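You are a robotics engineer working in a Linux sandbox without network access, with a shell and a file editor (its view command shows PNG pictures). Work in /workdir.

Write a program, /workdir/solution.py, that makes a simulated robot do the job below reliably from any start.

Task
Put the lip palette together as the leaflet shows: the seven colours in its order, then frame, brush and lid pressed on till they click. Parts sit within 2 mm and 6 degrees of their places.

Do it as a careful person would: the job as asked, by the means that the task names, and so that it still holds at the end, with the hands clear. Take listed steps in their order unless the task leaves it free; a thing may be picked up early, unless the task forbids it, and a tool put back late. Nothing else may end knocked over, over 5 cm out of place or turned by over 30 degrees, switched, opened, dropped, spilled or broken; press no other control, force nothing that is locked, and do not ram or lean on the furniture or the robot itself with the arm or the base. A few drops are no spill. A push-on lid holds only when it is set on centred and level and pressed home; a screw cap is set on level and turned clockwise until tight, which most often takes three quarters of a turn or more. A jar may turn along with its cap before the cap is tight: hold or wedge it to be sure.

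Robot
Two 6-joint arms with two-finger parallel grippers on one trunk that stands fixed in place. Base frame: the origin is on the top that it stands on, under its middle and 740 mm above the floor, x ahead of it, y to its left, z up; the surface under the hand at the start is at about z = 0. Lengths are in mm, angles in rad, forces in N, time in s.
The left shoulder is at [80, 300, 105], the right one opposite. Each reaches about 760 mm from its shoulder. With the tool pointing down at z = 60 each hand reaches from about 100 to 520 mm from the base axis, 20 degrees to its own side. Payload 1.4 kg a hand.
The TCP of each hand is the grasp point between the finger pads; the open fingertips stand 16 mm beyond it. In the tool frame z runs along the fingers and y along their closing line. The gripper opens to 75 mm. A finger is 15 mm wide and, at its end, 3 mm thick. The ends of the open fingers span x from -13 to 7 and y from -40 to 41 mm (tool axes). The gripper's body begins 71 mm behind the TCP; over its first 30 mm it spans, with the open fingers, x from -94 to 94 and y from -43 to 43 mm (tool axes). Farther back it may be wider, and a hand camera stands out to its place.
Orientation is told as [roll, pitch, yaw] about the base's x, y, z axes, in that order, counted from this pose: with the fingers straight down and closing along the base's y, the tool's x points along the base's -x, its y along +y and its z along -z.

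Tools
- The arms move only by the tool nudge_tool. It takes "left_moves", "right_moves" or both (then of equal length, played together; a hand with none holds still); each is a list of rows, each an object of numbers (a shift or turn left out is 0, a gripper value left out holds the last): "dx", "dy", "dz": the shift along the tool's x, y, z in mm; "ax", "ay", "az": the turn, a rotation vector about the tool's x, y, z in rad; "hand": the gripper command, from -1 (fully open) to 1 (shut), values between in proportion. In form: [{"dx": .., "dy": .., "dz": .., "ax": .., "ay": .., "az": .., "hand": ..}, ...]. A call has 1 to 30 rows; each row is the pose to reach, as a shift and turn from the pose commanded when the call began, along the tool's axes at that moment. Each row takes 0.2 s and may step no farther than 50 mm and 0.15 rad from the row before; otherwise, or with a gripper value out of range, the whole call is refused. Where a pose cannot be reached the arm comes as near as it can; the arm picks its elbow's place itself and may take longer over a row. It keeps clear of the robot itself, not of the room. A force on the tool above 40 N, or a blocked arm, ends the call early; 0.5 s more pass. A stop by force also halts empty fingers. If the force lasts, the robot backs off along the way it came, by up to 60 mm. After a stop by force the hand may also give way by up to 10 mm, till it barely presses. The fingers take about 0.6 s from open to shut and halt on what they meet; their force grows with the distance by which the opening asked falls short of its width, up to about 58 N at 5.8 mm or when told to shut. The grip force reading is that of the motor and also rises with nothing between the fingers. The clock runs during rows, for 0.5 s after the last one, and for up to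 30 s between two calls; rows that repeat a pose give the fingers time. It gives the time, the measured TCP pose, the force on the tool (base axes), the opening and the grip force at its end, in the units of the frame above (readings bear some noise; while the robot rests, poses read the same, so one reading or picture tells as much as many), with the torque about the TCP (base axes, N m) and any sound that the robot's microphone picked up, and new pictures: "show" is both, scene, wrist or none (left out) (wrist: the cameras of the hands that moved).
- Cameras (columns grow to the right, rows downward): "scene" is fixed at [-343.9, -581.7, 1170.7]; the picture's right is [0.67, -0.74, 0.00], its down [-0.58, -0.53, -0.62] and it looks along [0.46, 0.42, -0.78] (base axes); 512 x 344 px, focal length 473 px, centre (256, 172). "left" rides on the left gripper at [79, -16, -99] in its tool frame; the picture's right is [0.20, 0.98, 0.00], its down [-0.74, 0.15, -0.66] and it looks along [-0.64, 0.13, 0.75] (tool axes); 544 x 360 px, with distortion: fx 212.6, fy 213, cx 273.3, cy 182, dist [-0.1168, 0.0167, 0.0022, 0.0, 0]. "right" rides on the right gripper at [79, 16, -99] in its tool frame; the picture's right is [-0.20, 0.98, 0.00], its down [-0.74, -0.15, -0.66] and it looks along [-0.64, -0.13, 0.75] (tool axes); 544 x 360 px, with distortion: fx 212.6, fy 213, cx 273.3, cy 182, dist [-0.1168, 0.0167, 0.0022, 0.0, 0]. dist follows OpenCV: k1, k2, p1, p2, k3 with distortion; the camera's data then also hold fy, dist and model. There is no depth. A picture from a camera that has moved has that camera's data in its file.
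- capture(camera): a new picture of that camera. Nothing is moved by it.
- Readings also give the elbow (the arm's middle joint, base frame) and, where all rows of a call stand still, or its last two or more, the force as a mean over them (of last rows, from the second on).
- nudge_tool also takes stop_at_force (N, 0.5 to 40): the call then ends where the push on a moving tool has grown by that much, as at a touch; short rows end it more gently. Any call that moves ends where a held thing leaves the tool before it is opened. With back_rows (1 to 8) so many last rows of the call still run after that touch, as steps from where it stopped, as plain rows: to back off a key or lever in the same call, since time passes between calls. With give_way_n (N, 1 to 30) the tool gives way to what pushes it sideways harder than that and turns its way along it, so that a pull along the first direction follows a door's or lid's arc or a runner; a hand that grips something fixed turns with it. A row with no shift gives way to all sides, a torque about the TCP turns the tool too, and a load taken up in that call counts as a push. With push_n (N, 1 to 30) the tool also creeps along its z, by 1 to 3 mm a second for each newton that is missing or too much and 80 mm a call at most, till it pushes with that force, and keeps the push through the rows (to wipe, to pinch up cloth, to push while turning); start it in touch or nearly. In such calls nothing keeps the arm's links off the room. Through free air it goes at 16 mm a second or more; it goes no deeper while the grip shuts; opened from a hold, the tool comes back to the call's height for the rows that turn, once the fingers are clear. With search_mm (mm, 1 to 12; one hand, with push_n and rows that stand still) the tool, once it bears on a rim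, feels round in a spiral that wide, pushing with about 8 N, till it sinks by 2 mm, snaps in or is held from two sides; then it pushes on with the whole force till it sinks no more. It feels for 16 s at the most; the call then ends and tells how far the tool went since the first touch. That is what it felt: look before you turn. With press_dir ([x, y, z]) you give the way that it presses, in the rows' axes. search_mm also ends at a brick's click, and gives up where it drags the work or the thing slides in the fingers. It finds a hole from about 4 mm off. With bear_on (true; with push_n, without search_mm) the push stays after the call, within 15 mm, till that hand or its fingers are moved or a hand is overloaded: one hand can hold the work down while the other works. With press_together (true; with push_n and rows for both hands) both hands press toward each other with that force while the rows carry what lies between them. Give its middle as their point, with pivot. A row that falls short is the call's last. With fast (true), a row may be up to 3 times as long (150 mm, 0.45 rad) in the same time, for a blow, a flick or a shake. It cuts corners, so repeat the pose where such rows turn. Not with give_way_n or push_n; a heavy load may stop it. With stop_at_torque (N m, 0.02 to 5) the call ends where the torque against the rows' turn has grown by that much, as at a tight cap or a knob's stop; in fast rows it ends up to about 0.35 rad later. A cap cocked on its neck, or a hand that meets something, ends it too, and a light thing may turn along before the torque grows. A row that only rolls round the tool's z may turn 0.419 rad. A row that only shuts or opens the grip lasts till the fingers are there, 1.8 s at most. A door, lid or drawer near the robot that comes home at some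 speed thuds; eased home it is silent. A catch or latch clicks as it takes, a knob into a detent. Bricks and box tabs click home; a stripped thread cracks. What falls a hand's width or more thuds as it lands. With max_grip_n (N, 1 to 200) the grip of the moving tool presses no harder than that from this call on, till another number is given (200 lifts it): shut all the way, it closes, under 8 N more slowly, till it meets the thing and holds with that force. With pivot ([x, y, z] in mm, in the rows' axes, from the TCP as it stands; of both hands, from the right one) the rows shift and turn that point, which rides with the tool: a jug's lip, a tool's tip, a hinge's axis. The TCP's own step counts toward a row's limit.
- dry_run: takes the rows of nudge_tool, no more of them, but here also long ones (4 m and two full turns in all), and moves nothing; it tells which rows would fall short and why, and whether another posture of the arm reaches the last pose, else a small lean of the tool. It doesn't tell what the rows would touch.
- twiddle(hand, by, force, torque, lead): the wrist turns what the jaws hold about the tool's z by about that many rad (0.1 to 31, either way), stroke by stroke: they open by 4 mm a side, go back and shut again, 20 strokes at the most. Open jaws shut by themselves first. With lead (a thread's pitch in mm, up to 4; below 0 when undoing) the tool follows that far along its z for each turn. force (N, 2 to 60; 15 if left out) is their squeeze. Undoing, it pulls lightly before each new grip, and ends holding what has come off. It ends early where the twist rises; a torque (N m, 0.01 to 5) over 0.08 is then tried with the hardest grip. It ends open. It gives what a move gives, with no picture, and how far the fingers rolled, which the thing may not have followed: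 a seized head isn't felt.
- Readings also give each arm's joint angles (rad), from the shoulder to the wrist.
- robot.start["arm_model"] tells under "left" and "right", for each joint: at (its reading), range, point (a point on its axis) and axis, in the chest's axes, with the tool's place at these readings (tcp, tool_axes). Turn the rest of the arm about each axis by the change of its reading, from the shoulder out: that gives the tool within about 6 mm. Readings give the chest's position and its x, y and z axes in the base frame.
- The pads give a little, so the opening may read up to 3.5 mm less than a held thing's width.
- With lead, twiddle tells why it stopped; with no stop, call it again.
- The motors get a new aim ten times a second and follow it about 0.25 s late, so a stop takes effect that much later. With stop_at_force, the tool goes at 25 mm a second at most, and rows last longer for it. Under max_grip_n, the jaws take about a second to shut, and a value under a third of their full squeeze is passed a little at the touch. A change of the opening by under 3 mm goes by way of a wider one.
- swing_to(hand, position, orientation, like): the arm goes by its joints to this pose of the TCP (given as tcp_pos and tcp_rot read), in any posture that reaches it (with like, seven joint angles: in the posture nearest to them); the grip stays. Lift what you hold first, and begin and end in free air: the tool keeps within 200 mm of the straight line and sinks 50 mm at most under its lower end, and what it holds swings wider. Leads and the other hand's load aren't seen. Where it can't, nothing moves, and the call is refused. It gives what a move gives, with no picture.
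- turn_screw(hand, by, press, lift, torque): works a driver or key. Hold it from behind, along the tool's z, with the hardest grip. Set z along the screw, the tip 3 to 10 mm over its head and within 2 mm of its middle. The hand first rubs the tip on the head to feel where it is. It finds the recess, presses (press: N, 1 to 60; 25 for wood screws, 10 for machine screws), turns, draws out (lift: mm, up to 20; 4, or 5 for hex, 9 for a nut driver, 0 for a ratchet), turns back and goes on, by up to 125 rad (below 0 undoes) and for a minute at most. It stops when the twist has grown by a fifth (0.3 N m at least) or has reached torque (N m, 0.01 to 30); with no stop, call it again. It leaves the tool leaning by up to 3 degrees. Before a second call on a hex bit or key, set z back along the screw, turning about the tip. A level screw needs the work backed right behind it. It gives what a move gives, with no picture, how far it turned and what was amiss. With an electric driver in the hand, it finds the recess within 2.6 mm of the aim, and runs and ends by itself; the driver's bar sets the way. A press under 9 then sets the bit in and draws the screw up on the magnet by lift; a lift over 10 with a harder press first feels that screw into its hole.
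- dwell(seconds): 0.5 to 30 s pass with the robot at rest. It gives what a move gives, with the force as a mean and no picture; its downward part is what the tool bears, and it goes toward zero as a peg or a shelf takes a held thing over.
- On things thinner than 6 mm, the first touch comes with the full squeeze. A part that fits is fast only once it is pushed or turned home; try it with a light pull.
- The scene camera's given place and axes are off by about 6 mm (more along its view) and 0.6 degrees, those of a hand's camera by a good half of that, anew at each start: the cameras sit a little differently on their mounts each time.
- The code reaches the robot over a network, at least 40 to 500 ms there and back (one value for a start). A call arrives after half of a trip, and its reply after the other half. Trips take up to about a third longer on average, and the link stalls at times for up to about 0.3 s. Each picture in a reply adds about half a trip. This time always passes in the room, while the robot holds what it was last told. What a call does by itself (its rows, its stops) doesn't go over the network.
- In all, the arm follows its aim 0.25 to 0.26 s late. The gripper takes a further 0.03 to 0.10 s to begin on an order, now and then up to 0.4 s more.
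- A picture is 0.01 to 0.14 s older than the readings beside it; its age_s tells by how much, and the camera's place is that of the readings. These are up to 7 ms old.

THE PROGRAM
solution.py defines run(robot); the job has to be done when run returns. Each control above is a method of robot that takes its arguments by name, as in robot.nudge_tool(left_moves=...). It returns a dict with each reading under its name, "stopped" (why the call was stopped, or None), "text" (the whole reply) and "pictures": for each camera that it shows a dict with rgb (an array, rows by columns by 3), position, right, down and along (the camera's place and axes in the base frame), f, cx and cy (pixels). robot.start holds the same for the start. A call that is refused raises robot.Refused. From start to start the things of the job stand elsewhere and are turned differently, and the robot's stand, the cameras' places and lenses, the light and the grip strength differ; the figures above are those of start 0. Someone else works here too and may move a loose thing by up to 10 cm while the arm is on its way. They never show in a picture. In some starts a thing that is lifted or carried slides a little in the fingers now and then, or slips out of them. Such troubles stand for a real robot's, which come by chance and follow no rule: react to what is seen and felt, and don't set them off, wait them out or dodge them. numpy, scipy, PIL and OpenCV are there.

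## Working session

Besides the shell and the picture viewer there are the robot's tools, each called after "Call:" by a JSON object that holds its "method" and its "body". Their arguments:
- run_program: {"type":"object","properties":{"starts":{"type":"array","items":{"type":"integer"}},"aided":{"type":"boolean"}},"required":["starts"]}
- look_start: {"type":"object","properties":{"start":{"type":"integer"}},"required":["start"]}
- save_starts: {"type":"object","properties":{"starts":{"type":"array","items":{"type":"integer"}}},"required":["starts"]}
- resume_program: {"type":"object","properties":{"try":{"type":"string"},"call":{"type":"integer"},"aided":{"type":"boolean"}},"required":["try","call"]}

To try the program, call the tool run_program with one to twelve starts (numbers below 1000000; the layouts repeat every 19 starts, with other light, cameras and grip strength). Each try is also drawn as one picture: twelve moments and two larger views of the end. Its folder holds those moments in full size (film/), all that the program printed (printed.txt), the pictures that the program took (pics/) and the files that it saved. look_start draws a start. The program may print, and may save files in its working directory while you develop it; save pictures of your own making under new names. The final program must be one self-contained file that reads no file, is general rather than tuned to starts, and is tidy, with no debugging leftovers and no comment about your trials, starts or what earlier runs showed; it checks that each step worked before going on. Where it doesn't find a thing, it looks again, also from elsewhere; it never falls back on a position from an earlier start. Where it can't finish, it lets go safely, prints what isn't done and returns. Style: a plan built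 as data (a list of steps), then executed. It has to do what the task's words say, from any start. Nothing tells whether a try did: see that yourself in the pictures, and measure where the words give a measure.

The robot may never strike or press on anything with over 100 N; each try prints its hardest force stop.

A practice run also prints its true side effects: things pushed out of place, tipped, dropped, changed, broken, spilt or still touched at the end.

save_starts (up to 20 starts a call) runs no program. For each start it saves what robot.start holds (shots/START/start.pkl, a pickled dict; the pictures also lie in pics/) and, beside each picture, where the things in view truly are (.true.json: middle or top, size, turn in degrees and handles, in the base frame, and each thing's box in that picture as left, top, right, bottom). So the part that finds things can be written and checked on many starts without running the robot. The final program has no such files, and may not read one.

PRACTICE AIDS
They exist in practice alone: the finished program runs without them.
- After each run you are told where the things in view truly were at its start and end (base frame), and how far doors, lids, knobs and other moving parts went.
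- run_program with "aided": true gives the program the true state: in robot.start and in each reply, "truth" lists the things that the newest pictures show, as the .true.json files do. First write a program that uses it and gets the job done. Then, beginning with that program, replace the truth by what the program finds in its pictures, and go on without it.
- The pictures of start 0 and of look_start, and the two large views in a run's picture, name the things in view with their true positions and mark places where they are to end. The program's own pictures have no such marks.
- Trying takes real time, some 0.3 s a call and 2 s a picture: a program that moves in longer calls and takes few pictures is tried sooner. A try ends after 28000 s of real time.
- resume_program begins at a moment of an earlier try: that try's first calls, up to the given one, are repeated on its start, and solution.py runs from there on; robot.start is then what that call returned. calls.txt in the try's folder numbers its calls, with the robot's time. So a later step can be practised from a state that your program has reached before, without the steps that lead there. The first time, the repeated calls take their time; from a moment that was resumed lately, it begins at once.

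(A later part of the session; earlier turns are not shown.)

```bash
cd /workdir && cat src/60_rig.py src/00_head.py && cat dbg.py mk.sh build.sh
```

```text
# ---------------------------------------------------------------- moving and looking

# A fading shake of the joints, in senses that hardly move the tool, lets them settle despite friction.
SHAKE = np.array([1, 1, -1.2, 1, 1, 1]) / 1000
PARK = (210, 590, 130, 1.57, 0)


class Trouble(Exception):
    """Something did not go as planned; the step has to look and plan again."""


class Unreachable(Trouble):
    """The arm has no way to a pose, and has not moved."""


def require(condition, complaint, kind=Trouble):
    if not condition:
        raise kind(complaint)


def shaken(path):
    sizes = [11] * len(path) + [12, 10, 8, 6, 0]
    return [joints + SHAKE * size * (-1) ** i
            for i, (joints, size) in enumerate(zip(path + path[-1:] * 5, sizes))]


def joint_line(start, end):
    return list(np.linspace(start, end, 2 + int(np.abs(end - start).max() / 0.06))[1:])


def mirrored(arm, x, y, z, yaw, pitch):
    return tool_pose(x, arm.side * y, z, arm.side * yaw, pitch)


def carried(tool):
    """Where the tool goes to lift a part from that pose."""
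    return backed(raised(tool, 8), 18)


class Rig:
    """Moves the arms through the world as it is known, and keeps that knowledge up to date."""

    def __init__(self, robot):
        self.robot = robot
        self.arms = [Arm(robot.start, name) for name in ("left", "right")]
        self.world = World(self.arms)
        self.eyes = Eyes(self.world)

    def tool(self, arm):
        return self.world.tool(arm, arm.joints)[0]

    def held(self, arm):
        return next((thing for thing in self.world.known() if thing.parent is arm), None)

    def note(self, arm, reply):
        arm.note(reply)
        self.world.moved(arm, arm.joints)

    def play(self, arm, path, picture=False, **options):
        """Runs through the joint rows; if asked, gives the View from where they end."""
        if len(path) > 30:
            self.play(arm, path[:30], **options)
            return self.play(arm, path[30:], picture, **options)
        options[arm.name + "_moves"] = arm.rows(path)
        reply = self.robot.nudge_tool(**options, show="wrist" if picture else "none")
        self.note(arm, reply)
        arm.aim = path[-1]
        if reply["stopped"] or "short by" in reply["text"] or np.abs(arm.joints - arm.aim).max() > 0.2:
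            arm.aim, arm.astray = arm.joints, True
            raise Trouble(f"the {arm.name} arm did not get there: {reply['stopped'] or 'out of reach'}")
        return self.eyes.take(arm, reply["pictures"][arm.name]) if picture else None

    def align(self, arm):
        """Makes the commanded pose known again, by commanding it outright."""
        frame = arm.forward(arm.aim)[0]
        angles = Rotation.from_matrix(frame[:3, :3] @ TOOL_DOWN).as_euler("xyz")
        with suppress(self.robot.Refused):
            self.note(arm, self.robot.swing_to(
                hand=arm.name, position=frame[:3, 3].tolist(), orientation=angles.tolist(),
                like=np.insert(arm.aim, 2, 0).tolist()))
            arm.astray = False

    def reachable(self, arm, target):
        """Joint angles for the target, with the tool leaning outward as far as it has to."""
        axis = np.cross(unit(np.r_[target[:2, 3] - arm.points[0, :2], 0]), (0, 0, 1))
        for lean in np.arange(0, 0.5, 0.02):
            leaning = pose(turn(lean * axis) @ target[:3, :3], target[:3, 3])
            joints = self.world.joints_for(arm, leaning)
            if arm.slack(joints) > 0.02:
                return joints
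        raise Unreachable(f"the {arm.name} arm cannot reach {target[:3, 3].round()}")

    def allows(self, arm, tool, spare=8):
        """Whether the robot's own body leaves the arm room to work at that tool pose, and some to spare."""
        if body_distance(self.world, tool) > NEAR_BODY:
            return True
        self.make_room(arm)
        tools = [outward(self.world, frame, -spare) for frame in (backed(tool, 45), tool, carried(tool))]
        with suppress(Unreachable, self.robot.Refused):
            lead = np.linspace(arm.aim, self.reachable(arm, outside(self.world, tools[0])), 12)
            path = [*lead, *(self.reachable(arm, frame) for frame in tools)]
            answer = self.robot.dry_run(**{arm.name + "_moves": arm.rows(path)})["text"]
            return all(int(row) <= len(lead) for row in re.findall(r"\d+", answer.split("(")[0]))
        return False

    def line(self, arm, target, stride=20):
        start = self.world.tool(arm, arm.aim)[0]
        step = step_between(start, target)
        count = 1 + int(max(np.linalg.norm(step[:3]) / stride, np.linalg.norm(step[3:]) / 0.08))
        return [self.reachable(arm, shifted(start, step * (i + 1) / count)) for i in range(count)]

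    def move(self, arm, target, picture=False, stride=10):
        """Goes straight to the target and settles there."""
        return self.play(arm, shaken(self.line(arm, target, stride)), picture)

    def grip(self, arm, opening, **options):
        arm.opening = opening
        self.play(arm, [arm.aim] * (4 if opening else 8), **options)

    def travel(self, arm, target, picture=False):
        """Lifts, crosses the table as low as is safe, and comes down to the target."""
        self.make_room(arm)
        return self.cross(arm, target, picture)

    def make_room(self, arm):
        for other in self.arms:
            if other is not arm and not other.parked:
                self.park(other)

    def park(self, arm):
        self.cross(arm, mirrored(arm, *PARK))
        arm.parked = True

    def way(self, arm, target):
        """The joint rows from over the tool's place to the target that keep best clear; None if none does."""
        thing, start = self.held(arm), self.world.tool(arm, arm.aim)[0]
        points = hand_points(arm, arm.width if thing else 75)
        points = np.r_[points, apply(thing.pose, foot_points(thing.shape))] if thing else points

        def lifted(frame, height):
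            return raised(frame, max(0, height - apply(frame, points)[:, 2].min()))

        best, widest, ends = None, -2, (start, outside(self.world, start), outside(self.world, target), target)
        for height, radius in product((30, 42, 60, 90), (None, 320, 250)):
            with suppress(Unreachable):
                stops = [self.reachable(arm, lifted(frame, height)) for frame in ends]
                if radius:
                    middle = self.world.tool(arm, np.mean(stops[1:3], 0))[0]
                    middle[:2, 3] = arm.points[0, :2] + radius * unit(middle[:2, 3] - arm.points[0, :2])
                    stops.insert(2, self.reachable(arm, lifted(middle, height)))
                path = stops[:1] + sum(map(joint_line, stops, stops[1:]), [])
                frames = np.array([self.world.tool(arm, joints)[0] for joints in path])
                gap = clearances(self.world, frames, points, (arm,)).min()
                if gap > widest:
                    best, widest = path + joint_line(path[-1], self.reachable(arm, target)), gap
            if widest >= 9:
                break
        return best

    def cross(self, arm, target, picture=False):
        path = self.way(arm, target)
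        require(path, f"the {arm.name} arm has no free way to {target[:3, 3].round()}", Unreachable)
        rise, arm.parked = self.line(arm, self.world.tool(arm, path[0])[0]), False
        if arm.astray:
            self.play(arm, rise)
            self.align(arm)
            rise = []
        return self.play(arm, rise + path[1:-1] + shaken(path[-1:]), picture)
"""Puts the lip palette together: seven colour pans, then frame, brush and lid.

The arms' readings are off by millimetres and degrees, so everything is measured with the hand
cameras: edge models of the parts are fitted to the pictures, and one Kalman filter keeps the
parts' poses together with the errors of both arms. Lengths are in mm, angles in rad.
"""
import re
from collections import namedtuple
from contextlib import suppress
from functools import partial
from itertools import chain, islice, product, starmap

import cv2
import numpy as np
from scipy.ndimage import gaussian_filter1d
from scipy.optimize import linear_sum_assignment
from scipy.spatial.transform import Rotation


# ---------------------------------------------------------------- geometry

TOOL_DOWN = np.diag([-1.0, 1.0, -1.0])


def turn(vector):
    return cv2.Rodrigues(np.asarray(vector, float))[0]


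def turn_vector(matrix):
    return Rotation.from_matrix(matrix).as_rotvec()


def pose(rotation=None, position=(0, 0, 0)):
    result = np.eye(4)
    if rotation is not None:
        result[:3, :3] = rotation
    result[:3, 3] = position
    return result


def flat(x=0.0, y=0.0, z=0.0, yaw=0.0):
    return pose(turn([0, 0, yaw]), (x, y, z))


def either_way(x, y, z):
    return np.array([flat(x, y, z, yaw) for yaw in (0, np.pi)])


def tool_pose(x, y, z, yaw=0.0, pitch=0.0):
    return flat(x, y, z, yaw) @ pose(turn([0, pitch, 0]) @ TOOL_DOWN)


def raised(frame, height):
    return flat(z=height) @ frame


def backed(tool, height):
    """The tool's pose drawn back along its fingers till it is that much higher."""
    return tool @ flat(z=height / tool[2, 2])


def inverse(frame):
    return pose(frame[:3, :3].T, -frame[:3, :3].T @ frame[:3, 3])


def apply(frame, points):
    return np.asarray(points, float) @ frame[:3, :3].T + frame[:3, 3]


def shifted(frame, step):
    """The frame after a small shift and turn (six numbers) along its own axes."""
    return frame @ pose(turn(step[3:]), step[:3])


def step_between(first, second):
    relative = inverse(first) @ second
    return np.r_[relative[:3, 3], turn_vector(relative[:3, :3])]


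def adjoint(frame):
    """Carries small steps from the frame's own axes into those of its parent."""
    rotation, (x, y, z) = frame[:3, :3], frame[:3, 3]
    result = np.zeros((6, 6))
    result[:3, :3] = result[3:, 3:] = rotation
    result[:3, 3:] = np.array([[0, -z, y], [z, 0, -x], [-y, x, 0]]) @ rotation
    return result


def yaw_of(frame):
    return np.arctan2(frame[1, 0], frame[0, 0])


def tilt_of(frame):
    return np.arccos(np.clip(frame[2, 2], -1, 1))


def wrap(angle, period=2 * np.pi):
    return (angle + period / 2) % period - period / 2


def unit(vectors):
    return vectors / np.maximum(np.linalg.norm(vectors, axis=-1, keepdims=True), 1e-9)


def grid(xs, ys, z=0.0):
    return np.stack(np.broadcast_arrays(*np.meshgrid(xs, ys), z), -1)


def box_distance(points, low, high):
    """Distance of points from a box; below zero inside it."""
    beyond = np.maximum(np.asarray(low) - points, points - np.asarray(high))
    return np.linalg.norm(np.maximum(beyond, 0), axis=-1) + np.minimum(beyond.max(-1), 0)
# development wrapper: logs calls, fits and (aided) truth; never feeds truth to the program
import pickle,time,traceback
np.set_printoptions(precision=1,suppress=True,linewidth=220)
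TN={'palette case':'case','palette frame':'frame','lip brush':'brush','clear palette lid':'lid','cover tray':'first tray','refill tray':'second tray','palette leaflet':'leaflet',**{c+' colour pan':c for c in COLOURS}}
def tposes(tr):
    T={TN[t['name']]:flat(*t['centre'][:2],t['centre'][2] if 'brush' in t['name'] else t['foot_top_z'][0],np.radians(t['yaw'])) for t in tr if t['name'] in TN}
    return T
OUT=open('out.txt','w')
import builtins
def pr(*a): builtins.print(*a,file=OUT,flush=True)
COUNT_DRY=True;FAULTS={}
class Spy:
    def __init__(s,r,n=0): s.r=r;s.start=r.start;s.Refused=r.Refused;s.log=[r.start]+[{}]*n;s.truth={};s.fresh=set();s.take(r.start)
    def take(s,r):
        s.fresh=set()
        for t in r.get('truth',[]):
            if t['name'] in TN: s.truth[TN[t['name']]]=t;s.fresh.add(TN[t['name']])
    def __getattr__(s,n):
        def f(**k):
            r=getattr(s.r,n)(**k)
            if n=='dry_run': s.log.append(dict(call=(n,k),text=r['text'])) if COUNT_DRY else 0;return r
            s.log.append(dict(r,call=(n,k)));s.take(r);return r
        return f
class DEyes(Eyes):
    def kind(s,t): return t.name=='case' and (t.shape is FRAMED_CASE or set(s.job.filled))
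    def take(s,a,p):
        v=super().take(a,p);v.i=len(s.job.robot.log)-1;v.rec=s.job.robot.log[-1].setdefault('fits',[]) if v.i else [];s.job.robot.log[-1]['toolcam']=s.world.expect(v,s.world.tool(a,a.joints))[0];return v
    def fit(s,v,t,*k):
        guess=s.world.expect(v,s.world.place(t))[0];g,m=super().fit(v,t,*k)
        if g and g.count>=14 and (not k or m>=25):
            if not k: v.rec.append((t.name,s.kind(t),g.pose,guess,m<25))
            if m>=25 or t.name==s.job.focus or t.name=='case': s.job.fits.append('%s%s:%.2f/%d%s%s'%('~' if k else '' if m<25 else '!',t.name[:3],g.quality,g.count,'/m%.0f'%m if 8<m<1e9 else '','/c%.0f'%off_colour(v,t,g) if off_colour(v,t,g)>8 else ''))
        return g,m
    def follow_held(s,v,t):
        old=t.pose;super().follow_held(v,t);d=step_between(old,t.pose)
        if np.linalg.norm(d[:3])>.8 or np.linalg.norm(d[3:])>.02: s.job.fits.append('SLID%s'%np.r_[d[:3],np.degrees(d[3:])])
    def adopt(s,t,g):
        old=s.world.where(t)[:3,3] if t.pose is not None else None
        super().adopt(t,g);g.view.rec.append((t.name,s.kind(t),g.fit.pose,g.fit.pose,True));pr('   ADOPT',t.name,'v',g.view.i,'q%.2f n%d m%.0f'%(g.fit.quality,g.fit.count,g.fit.merit),old,'->',s.world.where(t)[:3,3],np.degrees(yaw_of(s.world.where(t))).round(),s.job.robot.truth.get(t.name,{}).get('centre'),s.job.robot.truth.get(t.name,{}).get('yaw'))
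class DJob(Job):
    def __init__(s,r):
        super().__init__(r);s.eyes=DEyes(s.world);s.eyes.job=s;s.fits=[];s.focus=None;s.pending=None
    def flush(s):
        if s.pending: pr(s.pending,*s.fits,s.cmp());s.pending=None;s.fits=[]
    def cmp(s):
        raw=s.robot.truth;T=tposes(raw.values());W=s.world;n=s.focus
        if n not in T or 'case' not in T: return ''
        o='| T'+('' if n in s.robot.fresh else '?')+' %s %d t%d'%(T[n][:3,3].astype(int),raw[n]['yaw'],raw[n]['tilt']);t=W.things[n]
        c=inverse(T['case'])@T[n];near=np.linalg.norm(c[:2,3])<130
        if near: o+=' inC %s'%c[:2,3]
        if t.pose is not None:
            e=W.where(t)
            if near and s.case.pose is not None: ec=inverse(W.where(s.case))@e;o+=' dC %s %.1f'%(ec[:3,3]-c[:3,3],np.degrees(wrap(yaw_of(ec)-yaw_of(c),np.pi)))
            else: o+=' d %s %.1f'%(e[:3,3]-T[n][:3,3],np.degrees(wrap(yaw_of(e)-yaw_of(T[n]),np.pi)))
        return o
    def note(s,a,r):
        super().note(a,r);n,k=s.robot.log[-1]['call']
        s.pending=' '.join(map(str,[len(s.robot.log)-1,a.name[0],n[:2]+('P' if r.get('pictures') else ''),s.tool(a)[:3,3],'Fz%.0f'%a.force[2],'w%.0f'%a.width,'STOP '+r['stopped'][:110] if r['stopped'] else '',*[l[:150] for l in r['text'].split('\n') if not l.startswith(('left_','right_','time','chest','stopped')) and 'joints allow' not in l and l]]))
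    def play(s,a,path,*b,**k):
        s.flush();t=s.held(a);w=FAULTS.get(t.name) if t else None
        if w is not None and len(path)>6 and a.opening==0 and np.abs(path[-1]-a.aim).max()>(.25 if w<1 else .01) and (w<1 or np.linalg.norm((s.world.where(t)-s.world.where(s.case))[:2,3])<110):
            del FAULTS[t.name];n=max(2,int((len(path)-6)*min(w,1)));super().play(a,path[:n][:30]);s.flush();pr('   FAULT',t.name,w)
            a.opening=min(75,a.width+9);super().play(a,[a.aim]*3);s.flush();a.opening=0;super().play(a,[a.aim]*2);a.aim,a.astray=a.joints,True;raise Trouble('injected slip')
        return super().play(a,path,*b,**k)
    def align(s,*a,**k): s.flush();return super().align(*a,**k)
    def fetch(s,t,seats): s.flush();s.focus=t.name;return super().fetch(t,seats)
    def pick(s,t,a,g): s.flush();pr('   PICK',t.name,a.name,'lean %.2f'%(np.pi-tilt_of(g.tool)),'o %.1f'%g.opening,'at',g.tool[:3,3]);return super().pick(t,a,g)
    def allows(s,a,t,*k):
        r=super().allows(a,t,*k)
        if body_distance(s.world,t)<=NEAR_BODY: s.flush();pr('   ALLOWS',a.name,t[:3,3],'lean %.2f'%(np.pi-tilt_of(t)),k,r)
        return r
    def set_down(s,t,p): s.flush();pr('   SETDOWN',p[:3,3]);return super().set_down(t,p)
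    def over_seat(s,t,seat): r=super().over_seat(t,seat);s.fits.append('OVER%.1f'%r);return r
    def check_pans(s): s.flush();s.focus='all';return super().check_pans()
    def state(s):
        W=s.world
        return dict(start=s.robot.start,n=len(s.robot.log)-1,cov=W.covariance.copy(),order=s.order,filled=s.filled,framed=s.case.shape is FRAMED_CASE,last={t.name:p for t,p in s.last_seen.items()},things={t.name:(t.pose,t.parent and t.parent.name) for t in W.known()},**{a.name:(a.aim,a.opening,a.astray,a.parked,W.errors[a].copy(),W.joints[a]) for a in s.arms})
    @classmethod
    def load(cls,robot,d):
        sp=Spy(robot,d['n']);sp.start=sp.log[0]=d['start'];s=cls(sp);W=s.world;W.covariance=d['cov'];par={None:None,**{a.name:a for a in s.arms},**W.things};s.order=d['order'];s.eyes.calibrated=set(s.arms)
        s.last_seen={W.things[n]:p for n,p in d['last'].items()}
        s.fill(d.get('filled',set()))
        if d['framed']: s.case.shape=FRAMED_CASE
        for a in s.arms: a.aim,a.opening,a.astray,a.parked,W.errors[a],W.joints[a]=d[a.name];a.note(robot.start)
        for n,(p,q) in d['things'].items(): W.things[n].pose=p;W.things[n].parent=par[q]
        return s
import builtins
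def print(*a): JOB.flush();pr('>>',*a);builtins.print(*a)
def run(robot):
    global JOB
    first=0
    if RESUME: first=RESUME[1];job=DJob.load(robot,pickle.load(open('/workdir/runs/%s/states.pkl'%RESUME[0],'rb'))[first])
    else: job=DJob(Spy(robot))
    if INJECT:
        rng=np.random.default_rng(int(abs(robot.start['left_tcp_pos'][2]*1000+robot.start['right_tcp_pos'][0]*10)))
        FAULTS.update({n:float(rng.choice([.3,.5,.7,.9,1,1])) for n in [*rng.choice(list(COLOURS),3,False),*rng.choice(['frame','brush','lid'],2,False)]});pr('FAULTS',FAULTS)
    JOB=job;S={};t0=time.time()
    try:
        for i,step in enumerate(PLAN):
            if i<first or i in SKIP: continue
            job.flush();S[i]=job.state();pr('== step',i,step,'after call',len(job.robot.log)-1,'t%.0f'%(time.time()-t0),job.order if i==2 else '')
            if not carry_out(job,*step): job.give_up();print('Not done:',step);break
        else: print('The palette is put together.')
    except Exception: pr(traceback.format_exc());raise
    finally:
        job.flush();pr('end t%.0f'%(time.time()-t0));pickle.dump(S,open('states.pkl','wb'))
        for r in job.robot.log:
            for p in r.get('pictures',{}).values(): p['rgb']=np.asarray(p['rgb'],np.uint8)
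        pickle.dump(job.robot.log,open('log.pkl','wb'))
#!/bin/bash
# mk.sh ["('run',step)"] ["skip set"] -> debug build
cd /workdir; (cat dbg.py; echo "RESUME=${1:-None};SKIP=${2:-()};INJECT=${INJECT:-0}") > tmp/e.py; ./build.sh tmp/e.py
#!/bin/bash
cd /workdir; python3 - "$@" <<'P'
import glob,sys
s='\n\n'.join(open(f).read() for f in sorted(glob.glob('src/*.py')))
open('core.py','w').write(s)
if len(sys.argv)>1: s+='\n\n'+open(sys.argv[1]).read()
open('solution.py','w').write(s)
P
```

```bash
cd /workdir && cat src/10_shapes.py src/50_plan.py; cat tq.py; cat tmp/exp1.py
```

```text
# ---------------------------------------------------------------- edge models

# What changes across an edge, going outward, in the channels (light, red, blue) of a View.
ANY, LIGHTER, DARKER, LESS_RED, LESS_PINK = (0, 0, 0), (1, 0, 0), (-1, 0, 0), (0, -1, 0), (0, -1, -1)
ALWAYS = (0, 0, 0)
WELL_PITCH, WELL_Y = 27.0, 6.0
TRAY_FLOOR = 5.0
PAGE = pose(turn([np.radians(63), 0, 0]))


class Shape:
    """A thing as points on its edges, with boxes for its bulk. Its z is 0 at its foot.

    Its mistakes are the steps by which a match of its sketch may be off. To be taken as found,
    the least share of its edges has to show (by a margin more, if a search is to end early on
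    it), and its reddish points have to look so.
    """

    def __init__(self, half, height, contrast=0.12, span=1.5, blur=0.01, noise=(0.25, 0.004),
                 scale_doubt=0.003):
        self.half, self.height = np.array(half, float), height
        self.contrast, self.span, self.blur = contrast, span, blur
        self.noise, self.scale_doubt = noise, scale_doubt
        self.solids, self.rows, self.outline_only, self.in_hand = [], [], False, self
        self.mistakes, self.yaw_doubt, self.reddish = [flat()], 0.04, None
        self.least, self.margin = 0.52, 0.0
        self.bulk = [(np.r_[-self.half, 0], np.r_[self.half, height])]

    def line(self, start, end, outward, count, change, facing=ALWAYS, also=ALWAYS, radius=0):
        """Adds an edge. It is seen where the eye is on the plus side of facing and of also."""
        start, end = np.array(start, float), np.array(end, float)
        for share in (np.arange(count) + 0.7) / (count + 0.4):
            self.rows.append(np.r_[start + share * (end - start), unit(end - start), outward,
                                   change, facing, also, radius])

    def rectangle(self, xs, ys, z, counts, change, side=0):
        """Adds a level rectangle; side 1 keeps the sides toward the eye, -1 those away from it."""
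        for sign, x, y in zip((-1, 1), xs, ys):
            along_x, along_y = np.array([0, sign, 0]), np.array([sign, 0, 0])
            self.line((xs[0], y, z), (xs[1], y, z), along_x, counts[0], change, side * along_x)
            self.line((x, ys[0], z), (x, ys[1], z), along_y, counts[1], change, side * along_y)

    def outline(self, half, low, high, counts, change, corners=0):
        """Adds the outline of an upright block."""
        xs, ys = (-half[0], half[0]), (-half[1], half[1])
        self.rectangle(xs, ys, low, counts, change, 1)
        self.rectangle(xs, ys, high, counts, change, -1)
        for x, y, side in product((-1, 1), (-1, 1), (-1, 1)) if corners else ():
            corner = (x * half[0], y * half[1])
            self.line((*corner, low), (*corner, high), (x, y, 0), corners, change,
                      (side * x, 0, 0), (0, -side * y, 0))

    def end_sketch(self, z, degrees=(0, 180)):
        """Takes the edges so far, flat at that height, as the sketch that is sought at these yaws."""
        rows = np.array([row for row in self.rows if row[12:15] @ row[6:9] >= 0 and not row[15:18].any()])
        self.sketch, self.sketch_height, self.yaws = rows[:, [0, 1, 6, 7]], z, np.radians(np.arange(*degrees, 4))

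    def block(self, half, low, high, middle=(0, 0)):
        self.solids.append((np.r_[np.subtract(middle, half), low], np.r_[np.add(middle, half), high]))

    def covers(self, frame):
        """Whether the origin of a frame, given in the shape's axes, lies over its foot."""
        low, high = self.bulk[0]
        return box_distance(frame[:2, 3], low[:2], high[:2]) < 2

    def finish(self):
        rows = np.array(self.rows)
        self.points, self.along, self.outward, self.change, self.facing, self.also = (
            rows[:, i:i + 3] for i in range(0, 18, 3))
        self.radius = rows[:, 18]
        return self


def well_x(index):
    return (index - 3) * WELL_PITCH


def case_shape(filled=()):
    """The open case, with pans in these wells."""
    shape = Shape((102, 29), 19 if filled else 9)
    shape.outline((102, 29), 2, 4.1, (20, 6), LIGHTER)
    shape.end_sketch(5)
    shape.rectangle((-97.8, 97.8), (-25, 25), 9, (20, 6), DARKER)
    shape.rectangle((-92, 92), (-22, -14), 9, (24, 3), LESS_RED)
    for well, x in enumerate(map(well_x, range(7))):
        if well in filled:
            shape.rectangle((x - 8.6, x + 8.6), (WELL_Y - 12.6, WELL_Y + 12.6), 19, (3, 6), ANY, -1)
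            shape.block((11.5, 15.5), 9, 14.5, (x, WELL_Y))
            shape.block((8.4, 12.4), 14, 18.4, (x, WELL_Y))
        else:
            shape.rectangle((x - 12.7, x + 12.7), (-10.85, 22.35), 9.5, (3, 4), LIGHTER, 1)
            shape.rectangle((x - 12.7, x + 12.7), (-10.85, 22.35), 8.5, (3, 4), LIGHTER, -1)
    shape.block((97.5, 24.8), 0, 8)
    shape.bulk = [((-102, -29, 0), (102, 29, 4)), *shape.solids]
    shape.mistakes.append(flat(yaw=np.pi))
    shape.least = 0.41
    return shape.finish()


def pan_shape(held=False):
    """A pan shows its rim only from close by; a held one needs it, as its outline meets other pans."""
    shape = Shape((11, 15), 14, noise=(0.35, 0.03), scale_doubt=0.15)
    shape.outline((10.7, 14.75), 1.7, 9.5, (7, 9), ANY, 3)
    shape.end_sketch(13)
    shape.rectangle((-8.6, 8.6), (-12.6, 12.6), 14, (7, 9), ANY, -1)
    shape.block((10.5, 14.55), 2.5, 9)
    shape.block((8.4, 12.4), 9, 13.4)
    if held:
        shape.rectangle((-7.5, 7.5), (-11.5, 11.5), 14.2, (5, 9), ANY)
    else:
        shape.outline_only, shape.in_hand = True, pan_shape(True)
    shape.mistakes, shape.yaw_doubt = [flat(yaw=third * np.pi / 3) for third in range(3)], 0.3
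    shape.margin = 0.12
    return shape.finish()


def frame_shape():
    shape = Shape((102, 29), 20, noise=(0.3, 0.008))
    shape.outline((102, 29), 0, 9.2, (20, 6), ANY)
    shape.end_sketch(6)
    shape.rectangle((-102, 102), (-29, 29), 9.2, (10, 3), ANY, 1)
    shape.rectangle((-98.7, 98.7), (-26.5, 26.5), 13.2, (12, 4), ANY)
    for x in map(well_x, range(7)):
        shape.rectangle((x - 10.3, x + 10.3), (-8.8, 20.9), 13.2, (3, 4), ANY, 1)
        shape.rectangle((x - 10.4, x + 10.4), (-8, 21.5), 9.2, (3, 4), ANY, -1)
    shape.block((98.6, 26.4), 0.1, 8.7)
    shape.reddish = grid(well_x(np.arange(6) + 0.5), np.linspace(-8, 22, 6), 13.2)
    shape.mistakes.append(flat(yaw=np.pi))
    return shape.finish()


def framed_case_shape():
    shape = Shape((102, 29), 28)
    shape.outline((102, 29), 5, 14.2, (20, 6), ANY)
    shape.end_sketch(10)
    shape.rectangle((-98.7, 98.7), (-26.5, 26.5), 18.2, (8, 4), ANY, 1)
    for x in map(well_x, range(7)):
        shape.rectangle((x - 10.3, x + 10.3), (-8.8, 20.9), 18.2, (4, 5), LIGHTER)
    shape.block((98.6, 26.4), 0, 17.5)
    clips = [((x - 4, -24, 0), (x + 4, -11, 25)) for x in (-35, 35)]
    shape.bulk = [((-102, -29, 0), (102, 29, 14)), *shape.solids, *clips]
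    shape.mistakes.append(flat(yaw=np.pi))
    shape.least = 0.43
    return shape.finish()


def lid_shape():
    shape = Shape((102, 29), 17, contrast=0.02, span=4, blur=1, noise=(0.5, 0.01))
    shape.outline((102.1, 29.15), 0.4, 16.5, (24, 20), LESS_PINK, 2)
    shape.end_sketch(8)
    shape.least, shape.margin = 0.56, 0.07
    return shape.finish()


def brush_shape():
    shape = Shape((75, 4), 4, noise=(0.3, 0.004), scale_doubt=0.01)
    for side in (-1, 1):
        shape.line((-42, 0, 0), (42, 0, 0), (0, side, 0), 14, LIGHTER, radius=side * 3.7)
        shape.line((side * 50.5, -0.5, 0), (side * 50.5, 0.5, 0), (side, 0, 0), 3, LIGHTER)
    shape.end_sketch(0)
    for side in (-1, 1):
        for end in (-1, 1):
            shape.line((end * 54, 0, 0), (end * 71, 0, 0), (0, side, 0), 5, ANY, radius=side * 2.6)
        shape.line((side * 74.7, -0.5, 0), (side * 74.7, 0.5, 0), (side, 0, 0), 3, ANY)
    shape.bulk = [((-75, -4, -4), (75, 4, 4))]
    shape.reddish, shape.least = grid(np.r_[-69:-52:3, 54:71:3], [0]), 0.62
    return shape.finish()


def tray_shape():
    shape = Shape((120, 120), 9, contrast=0.07, span=3, noise=(0.8, 0.004))
    shape.outline((120.6, 120.6), 4, 8, (16, 16), LESS_RED)
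    shape.end_sketch(6, (0, 90))
    shape.bulk = [((-120, -120, 0), (120, 120, 1))]
    for low, high in ((-121, -116), (116, 121)):
        shape.bulk += [((low, -121, 0), (high, 121, 8)), ((-121, low, 0), (121, high, 8))]
    return shape.finish()


def leaflet_shape():
    shape = Shape((210, 0), 265, contrast=0.04, span=3, noise=(1.0, 0.01), scale_doubt=0.01)
    shape.line((-205, 0, 2), (205, 0, 2), (0, -1, 0), 40, LESS_RED)
    shape.end_sketch(2, (-130, -50))
    for side in (-1, 1):
        shape.line(*apply(PAGE, [(210 * side, 2, 0), (210 * side, 110, 0)]), (side, 0, 0), 12, LESS_RED)
    shape.mistakes = [flat(x) for x in range(-160, 161, 40)]
    shape.bulk = [((-218, 0.55 * z - 8, 0), (218, 200, z + 15)) for z in range(0, 270, 15)]
    return shape.finish()


# Corners of the finger on the camera's side and of the other: tool x, out from the pad, tool z.
FINGER_CORNERS = np.array([
    [[6.2, 2.8, 15.4], [6.2, 7.6, -12.1], [6.1, 25.3, -54.1], [6.1, 25.3, -60.0],
     [1.4, -0.4, 21.4], [-56.8, 2.4, -44.1]],
    [[6.8, 2.0, 14.9], [6.9, 6.7, -12.5], [6.5, 22.5, -49.2], [4.6, 24.5, -65.8],
     [1.8, -1.2, 19.8], [-50.6, 2.0, -35.0]]])


def finger_corners(camera_side, width):
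    return [np.c_[corners[:, 0], side * (corners[:, 1] + width / 2), corners[:, 2]]
            for corners, side in zip(FINGER_CORNERS, (camera_side, -camera_side))]


def finger_shape(camera_side, width):
    shape = Shape((0, 0), 0, noise=(0.15, 0.002))
    for corners, side in zip(finger_corners(camera_side, width), (camera_side, -camera_side)):
        tip, knee, shoulder, top, inner_tip, root = corners
        for start, end, count in ((tip, knee, 7), (knee, shoulder, 12), (shoulder, top, 2)):
            shape.line(start, end, (0, side, 0), count, LIGHTER)
        start, end = (inner_tip + share * (root - inner_tip) for share in (0.1, 0.8))
        shape.line(start, end, (0, -side, 0), 12, LIGHTER)
    return shape.finish()


COLOURS = {"purple": (79, 38, 83), "red": (137, 30, 31), "pink": (168, 89, 108), "gold": (135, 97, 31),
           "orange": (164, 81, 42), "brown": (72, 41, 29), "beige": (149, 112, 85)}
TRAYS = ("first tray", "second tray")
SHAPES = {"case": case_shape(), "frame": frame_shape(), "lid": lid_shape(), "brush": brush_shape(),
          "leaflet": leaflet_shape(), **dict.fromkeys(TRAYS, tray_shape()), **dict.fromkeys(COLOURS, pan_shape())}
FRAMED_CASE = framed_case_shape()
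# ---------------------------------------------------------------- grips and ways

Grip = namedtuple("Grip", "tool opening cost")
Take = namedtuple("Take", "cost arm grip goal")
# How high over a part's foot the fingertips may end, how far off its middle they may take it, and
# how much wider than the part they open. The first of each is best; the others serve where room is short.
TIP_HEIGHTS = {"frame": (3, 6), "lid": (4, 11), "brush": (-3,), **dict.fromkeys(COLOURS, (5.3,))}
OFFSETS_ALONG = {"frame": (22, 60, 90), "lid": (22, 60, 90), "brush": (0, -45, 45), **dict.fromkeys(COLOURS, (0,))}
FINGER_ROOMS = (15, 7)
LEANS = (0, -0.12, 0.12, -0.24, 0.24, -0.36, 0.36, -0.5, 0.48, 0.6)
FINGER_END = np.array([[6.5, 0, 15.5], [-5, 0, 15.5]])
REGRIP_COST, MAKESHIFT_COST = 5.0, 4.0
NEAR_BODY = 210


def grips(thing, seating=False):
    """Ways to hold a part, or only those that seat it best: the tool's pose in the part's axes."""
    every_way = thing.name in COLOURS and not seating
    choices = [values[:1 if seating else None]
               for values in (TIP_HEIGHTS[thing.name], OFFSETS_ALONG[thing.name], FINGER_ROOMS)]
    for chosen, quarter, twist, lean in product(product(*choices), range(0, 4, 1 if every_way else 2),
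                                                (0, -0.25, 0.25, -0.5, 0.5) if every_way else (0,), LEANS):
        (tip, offset, room), tool = chosen, tool_pose(0, 0, 0, 0, lean)
        ends = apply(tool, FINGER_END)
        tool[:3, 3] = (-offset - ends[:, 0].mean(), 0, tip - ends[:, 2].min())
        tool = flat(yaw=quarter * np.pi / 2 + twist) @ tool
        makeshifts = sum(value != values[0] for value, values in zip(chosen, choices))
        yield Grip(tool, min(2 * np.abs(tool[:2, 1]) @ thing.shape.half + room, 75),
                   (lean / 0.3) ** 2 + 10 * abs(twist) + MAKESHIFT_COST * makeshifts)


def can_seat(thing, tool):
    """Whether a tool at this pose in a part's axes holds it squarely across and near its middle."""
    return abs(tool[1, 1]) > 0.99 and abs(tool[0, 3]) < OFFSETS_ALONG[thing.name][0] + 20


def hand_points(arm, opening):
    finger = np.r_[list(product((6.5, 0, -6), (0, 3), [15.5])), np.linspace((-10, 2, 11), (-57, 3, -44), 12),
                   np.linspace((6.5, 4, 9), (6.5, 8, -12), 4), [[6.5, 16, -33], [6.5, 25, -54]]]
    finger = finger + (0, opening / 2, 0)
    body = chain(product(np.linspace(-94, 6, 6), np.linspace(-43, 43, 5), [-71]),
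                 product((-94, -76), np.linspace(-30, 30, 5), [-52]),
                 product((60, 94), arm.camera_side * np.array([-5, 37]), (-75, -120)),
                 product((-90, 0), (-45, 45), (-110, -160, -230)))
    return np.r_[finger, finger * (1, -1, 1), list(body)]


def foot_points(shape):
    xs, ys = (np.linspace(-half, half, int(half / 7) + 2) for half in shape.half)
    return np.array(list(product(xs, ys, [shape.bulk[0][0][2]])))


def clearances(world, frames, points, ignore=()):
    """For each of the frames, how far its points keep from the table, the robot and the things."""
    spots = np.einsum("nij,pj->npi", frames[:, :3, :3], points) + frames[:, None, :3, 3]
    gaps = np.minimum(spots[..., 2] + 5, np.linalg.norm(spots[..., :2], axis=-1) - 62)
    for arm in set(world.slots) - set(ignore):
        away = spots - (*arm.points[0, :2], 0)
        column = np.maximum(np.linalg.norm(away[..., :2], axis=-1) - 40, away[..., 2] - 150)
        gaps = np.minimum(gaps, np.minimum(column, box_distance(away, (-36, -100, 0), (36, 100, 5))))
    for thing in set(world.known()) - set(ignore):
        if thing.parent not in ignore:
            inside, bulk = apply(inverse(world.where(thing)), spots), np.array(thing.shape.bulk)
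            near = ((inside > bulk.min((0, 1)) - 10) & (inside < bulk.max((0, 1)) + 10)).all(-1)
            for low, high in bulk:
                gaps[near] = np.minimum(gaps[near], box_distance(inside[near], low, high))
    return gaps.min(1)


def reach_costs(world, arm, tools, least=0.04):
    """What it costs the arm to come down to these tool poses; infinite where it cannot."""
    ways = (tools, raised(tools, 12), tools @ flat(z=-18))
    slack = np.min([arm.slack(world.joints_for(arm, frames)) for frames in ways], 0)
    return np.where(slack > least, 3 * np.clip(1 - slack / 0.25, 0, 1) ** 2, np.inf)


def tool_costs(world, arm, tools, opening, ignore, least=0.04):
    """What reach and crowding cost at these tool poses, with the fingers that far apart."""
    costs = reach_costs(world, arm, tools, least)
    hopeful = costs < np.inf
    if hopeful.any():
        gaps = clearances(world, tools[hopeful], hand_points(arm, opening), ignore)
        costs[hopeful] += np.where(gaps > -2, 4 * np.clip(1 - gaps / 5, 0, None) ** 2, np.inf)
    return costs


def seat_costs(world, thing, arm, grip, goals):
    """What it costs to bring a part, held so, to each of these poses in the case."""
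    if not can_seat(thing, grip.tool):
        return np.full(len(goals), np.inf)
    return grip.cost + tool_costs(world, arm, goals @ grip.tool, grip.opening, (thing, world.things["case"]))


def seating_takes(world, thing, goals):
    """All ways to hold a part over its goals, the cheapest first."""
    options = [Take(cost, arm, grip, goal) for arm, grip in product(world.slots, grips(thing, True))
               for goal, cost in zip(goals, seat_costs(world, thing, arm, grip, goals)) if cost < np.inf]
    return sorted(options, key=lambda take: take.cost)


def takes(world, thing, goals):
    """All ways to take a part up, the cheapest first. Those without a goal need a new grip later."""
    start, options = world.where(thing)[None], []
    regrip = REGRIP_COST + min((take.cost for take in seating_takes(world, thing, goals)), default=np.inf)
    for arm, grip in product(world.slots, grips(thing)):
        cost = grip.cost + tool_costs(world, arm, start @ grip.tool, grip.opening, (thing,))[0]
        cost += sum(4 * np.exp(-(np.linalg.norm(step_between(grip.tool, tool)[3:]) / 0.3) ** 2)
                    for other, tool in thing.failed_grips if other is arm)
        if cost < np.inf:
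            ends = [*zip(seat_costs(world, thing, arm, grip, goals), goals), (regrip, None)]
            options += [Take(cost + end, arm, grip, goal) for end, goal in ends if end < np.inf]
    return sorted(options, key=lambda take: take.cost)


def onward_costs(world, thing, spots, goals):
    """What it will cost to bring a part from each of these spots to one of its goals."""
    costs = np.full(len(spots), 30.0)
    for take in seating_takes(world, thing, goals):
        hopeful = costs > take.cost + take.grip.cost
        there = tool_costs(world, take.arm, spots[hopeful] @ take.grip.tool, take.grip.opening, (thing,))
        costs[hopeful] = np.minimum(costs[hopeful], take.cost + take.grip.cost + there)
    return costs


def from_body(world, frames):
    """The level vectors to the frames from the nearest of the trunk and the arms' bases."""
    ways = frames[..., None, :2, 3] - np.array([(0, 0)] + [arm.points[0, :2] for arm in world.slots])
    nearest = np.linalg.norm(ways, axis=-1).argmin(-1)
    return np.take_along_axis(ways, nearest[..., None, None], -2)[..., 0, :]


def body_distance(world, frames):
    return np.linalg.norm(from_body(world, frames), axis=-1)


def outward(world, frame, distance):
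    return flat(*distance * unit(from_body(world, frame))) @ frame


def outside(world, frame):
    """The frame moved as far from the robot's body as the hand needs to turn freely."""
    for _ in range(4):
        frame = outward(world, frame, max(0, NEAR_BODY - body_distance(world, frame)))
    return frame


def free_spots(world, thing):
    """Poses on the bare table or a tray's floor with room for the part and the fingers round it."""
    trays = [inverse(world.where(tray)) for tray in world.known() if tray.name in TRAYS]
    spots = []
    for x, y in product(range(140, 461, 40), range(-440, 441, 40)):
        on_tray = any(np.abs(apply(back, (x, y, 0))[:2]).max() < 120 for back in trays)
        height = TRAY_FLOOR * on_tray - thing.shape.bulk[0][0][2]
        spots += [flat(x, y, height, yaw) for yaw in np.arange(8) * np.pi / 8]
    points = foot_points(thing.shape)
    points[:, :2] *= 1 + 16 / thing.shape.half
    spots = np.array(spots)
    spots = spots[(clearances(world, spots, points, (thing,)) > 3.5) & (body_distance(world, spots) > 170)]
    return np.r_[spots, spots @ flat(yaw=np.pi)]
import pickle,glob,sys,re
from core import *
np.set_printoptions(precision=2,suppress=True,linewidth=200)
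for d in sorted(sum((glob.glob('/workdir/runs/%s*'%p) for p in sys.argv[2:]),[])):
    try: L=pickle.load(open(d+'/log.pkl','rb'))
    except Exception as e: continue
    for i,r in enumerate(L):
        if 'snap' in str(r.get('heard')):
            h='right' if 'right_moves' in r['call'][1] else 'left'
            w=r[h+'_width'];kind='B' if w<10 else 'F' if w<57.4 else 'L'
            if kind!=sys.argv[1]: continue
            o=[]
            for j in (i-1,i,i+1):
                R=read_pose(L[j],h)[:3,:3];o.append('F%s T%s'%((R.T@L[j][h+'_wrist_force']).round(1),R.T@L[j][h+'_wrist_torque']))
            print(d[-12:],i,h[0],*o,'gf%.0f'%r[h+'_finger_force'],'POP' if any('pop' in str(x.get('heard')) for x in L[i:i+4]) else '')
def TZ(s):
    s.flush();t=s.robot.truth;r=s.robot.log[-1];a=s.a
    R=s.tool(a)[:3,:3];pr('      ',{n:(t[n]['foot_top_z'][0],t[n]['tilt']) for n in('case','frame','brush','lid')},'T',(R.T@r[a.name+'_wrist_torque']*100).round(),'F',(R.T@a.force).round(1))
def exp(s,name):
    thing=s.things[name];s.press_home(thing);a=s.a=thing.parent;TZ(s)
    seat=min(COVER_SEATS[name],key=lambda q:np.linalg.norm(step_between(s.world.where(s.case)@q,s.world.where(thing))[3:]))
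    def last(k=1): return ' '.join(str(r.get('heard')) for r in s.robot.log[-k:])
    def pull():
        pr('PULL');s.move(a,s.tool(a));TZ(s);s.move(a,s.over(thing,seat,8),stride=3);TZ(s);s.move(a,s.over(thing,seat,-2),stride=3);TZ(s)
    def repress():
        pr('REPRESS')
        for depth in (7,13,19,25,32):
            s.move(a,s.over(thing,seat,-depth),stride=3);TZ(s)
            if 'snap' in last(): break
    pull()
    for k,(ax,ang) in enumerate([(0,.03),(0,-.03),(0,.06),(0,-.06),(1,.03),(1,-.03),(2,.04),(0,.1),(0,-.1)]):
        pr('TWIST',ax,ang);n=len(s.robot.log)
        v=np.zeros(6);v[3+ax]=ang
        s.move(a,s.over(thing,seat,-19),stride=3);TZ(s);s.move(a,shifted(s.over(thing,seat,-19),v),stride=3);TZ(s);s.move(a,s.over(thing,seat,-2),stride=3);TZ(s)
        if 'pop' in last(len(s.robot.log)-n): pull();repress()
    s.let_go(a);TZ(s)
DJob.press_on=exp
```

```bash
cd /workdir && ls runs | tail -30; ls runs/029_start108 runs/029_start108/film; grep -h -B7 -A3 "pop" runs/029_start108/out.txt runs/029_start105/out.txt runs/025_start37/out.txt | cut -c1-260
```

```text
027_start41
027_start43
027_start44
027_start48
028_start40
028_start41
028_start43
028_start44
028_start48
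028_start57
028_start58
028_start61
028_start64
028_start69
029_start100
029_start101
029_start102
029_start103
029_start104
029_start105
029_start106
029_start107
029_start108
029_start109
029_start110
029_start64
030_start108
031_start108
032_start105
033_start108
runs/029_start108:
calls.txt
film
film.png
log.pkl
out.txt
pics
printed.txt
solution.py
states.pkl

runs/029_start108/film:
00_0s.png
01_29s.png
02_48s.png
03_79s.png
04_146s.png
05_179s.png
06_233s.png
07_277s.png
08_365s.png
09_455s.png
10_547s.png
11_648s.png
   ALLOWS right [ 197.  -147.4   53.6] lean 0.01 (0,) True
155 r nuP [ 197.2 -148.1   58.6] Fz-0 w58  lid:0.82/64 cas:0.70/109 | T [ 218 -149   41] -5 t1 inC [ -0.1 -67.3] dC [ 0.1 -0.7 -0.8] -0.2
156 r nuP [ 196.6 -147.4   52.7] Fz-1 w58  lid:0.84/63 cas:0.69/106 | T [ 218 -149   34] -5 t1 inC [ -0.1 -67.3] dC [-0.2 -0.5 -0.1] 0.0
157 r nuP [202.5 -80.8  51.8] Fz-1 w58  lid:0.85/63 | T [225 -83  34] -5 t1 inC [ 1.1 -0.9] dC [-1.3  0.1 -0.9] -0.0
158 r nu [202.4 -80.2  33.5] Fz1 w58  | T [224 -82  16] -5 t0 inC [0. 0.] dC [-0.4  0.1 -1.2] 0.0
159 r nu [202.5 -80.4  33.4] Fz6 w58  | T [224 -82  16] -5 t0 inC [0. 0.] dC [-0.2 -0.  -1.3] -0.0
160 r nu [202.4 -80.1  33.2] Fz10 w58  | T [224 -82  16] -5 t0 inC [0. 0.] dC [-0.4  0.3 -1.5] -0.0
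161 r nu [202.  -80.5  32. ] Fz14 w58  heard: snap, pop | T [224 -83  15] -5 t1 inC [ 0.1 -1. ]
162 r nu [202.2 -80.7  32.9] Fz1 w58  | T [224 -83  15] -5 t1 inC [ 0.1 -1. ]
163 r nu [202.6 -81.   32.9] Fz0 w72  | T [224 -82  15] -5 t0 inC [0. 0.]
164 r nuP [201.7 -81.3  60.6] Fz-0 w72  | T [224 -82  15] -5 t0 inC [0. 0.]
--
162 r nuP [252.1   0.7  53.2] Fz-1 w58  lid:0.74/51 cas:0.66/104 | T [251  21  34] -90 t0 inC [ 1. 66.] dC [-0.5  0.6 -0.8] 0.1
163 r nuP [185.2   1.   53.7] Fz-2 w58  lid:0.80/52 | T [185  22  34] -90 t0 inC [0. 0.] dC [ 0.1  0.2 -0.3] -0.1
164 r nu [185.5   1.3  35.8] Fz1 w58  | T [185  22  16] -90 t1 inC [0. 0.] dC [-0.2  0.6 -0. ] 0.1
165 r nu [185.2   1.   35.4] Fz4 w58  | T [185  21  16] -90 t1 inC [1. 0.] dC [-0.9  0.4 -0.5] 0.1
166 r nu [184.5   1.4  34.9] Fz7 w58  | T [185  21  15] -90 t1 inC [1. 0.] dC [-1.5 -0.4  0.2] 0.3
167 r nu [184.6   1.7  33.4] Fz9 w58  heard: snap | T [185  22  15] -90 t0 inC [0. 0.]
168 r nu [184.8   1.2  34.2] Fz-0 w58  | T [185  22  15] -90 t0 inC [0. 0.]
169 r nu [184.8   1.   34.3] Fz-0 w71  heard: pop | T [185  22  15] -90 t0 inC [0. 0.]
170 r nuP [184.9   1.9  62.5] Fz-0 w71  | T [185  22  15] -90 t0 inC [0. 0.]
== step 13 ('withdraw',) after call 170 t1130 
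171 r nu [ 358.3 -429.6  109.4] Fz-1 w75  | T [185  22  15] -90 t0 inC [0. 0.]
--
146 r nu [ 245.1 -192.2   58.7] Fz0 w58  | T [ 264 -186   40] -161 t1 inC [ 63. -86.] dC [-0.2  0.5 -0.3] 0.9
147 r nuP [ 188.5 -144.4   58.6] Fz-1 w58  lid:0.66/52 cas:0.58/116 | T [ 207 -149   41] 166 t1 inC [ -0.9 -62.8] dC [ 1.1 -0.5 -0. ] 0.8
148 r nuP [ 188.7 -143.2   52.1] Fz-1 w58  lid:0.64/51 cas:0.59/113 | T [ 207 -148   33] 167 t1 inC [ -1.1 -61.8] dC [ 0.6 -1.2  0.6] -0.0
149 r nuP [203.6 -83.3  52.6] Fz-0 w58  lid:0.80/51 | T [223 -89  34] 166 t1 inC [ 1.2 -0.7] dC [-0.8 -0.6 -0.2] 0.9
150 r nu [203.  -82.1  34.2] Fz2 w58  | T [222 -87  16] 167 t1 inC [-0.2  1. ] dC [-0.3 -1.2 -0.5] -0.0
151 r nu [202.7 -81.4  33.9] Fz6 w58  | T [222 -87  16] 167 t0 inC [-0.2  1. ] dC [-0.8 -0.5 -0.9] 0.2
152 r nu [202.5 -81.2  33.3] Fz10 w58  | T [222 -87  16] 167 t0 inC [-0.2  1. ] dC [-1.  -0.2 -1.5] 0.2
153 r nu [202.3 -82.1  32.1] Fz14 w58  heard: snap, pop | T [222 -88  15] 167 t0 inC [0. 0.]
154 r nu [201.9 -82.1  33. ] Fz1 w58  | T [222 -88  15] 167 t0 inC [0. 0.]
155 r nu [202.5 -82.1  33. ] Fz0 w72  | T [222 -88  15] 167 t0 inC [0. 0.]
156 r nu [201.3 -82.2  62. ] Fz-1 w72  | T [222 -88  15] 167 t0 inC [0. 0.]
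```

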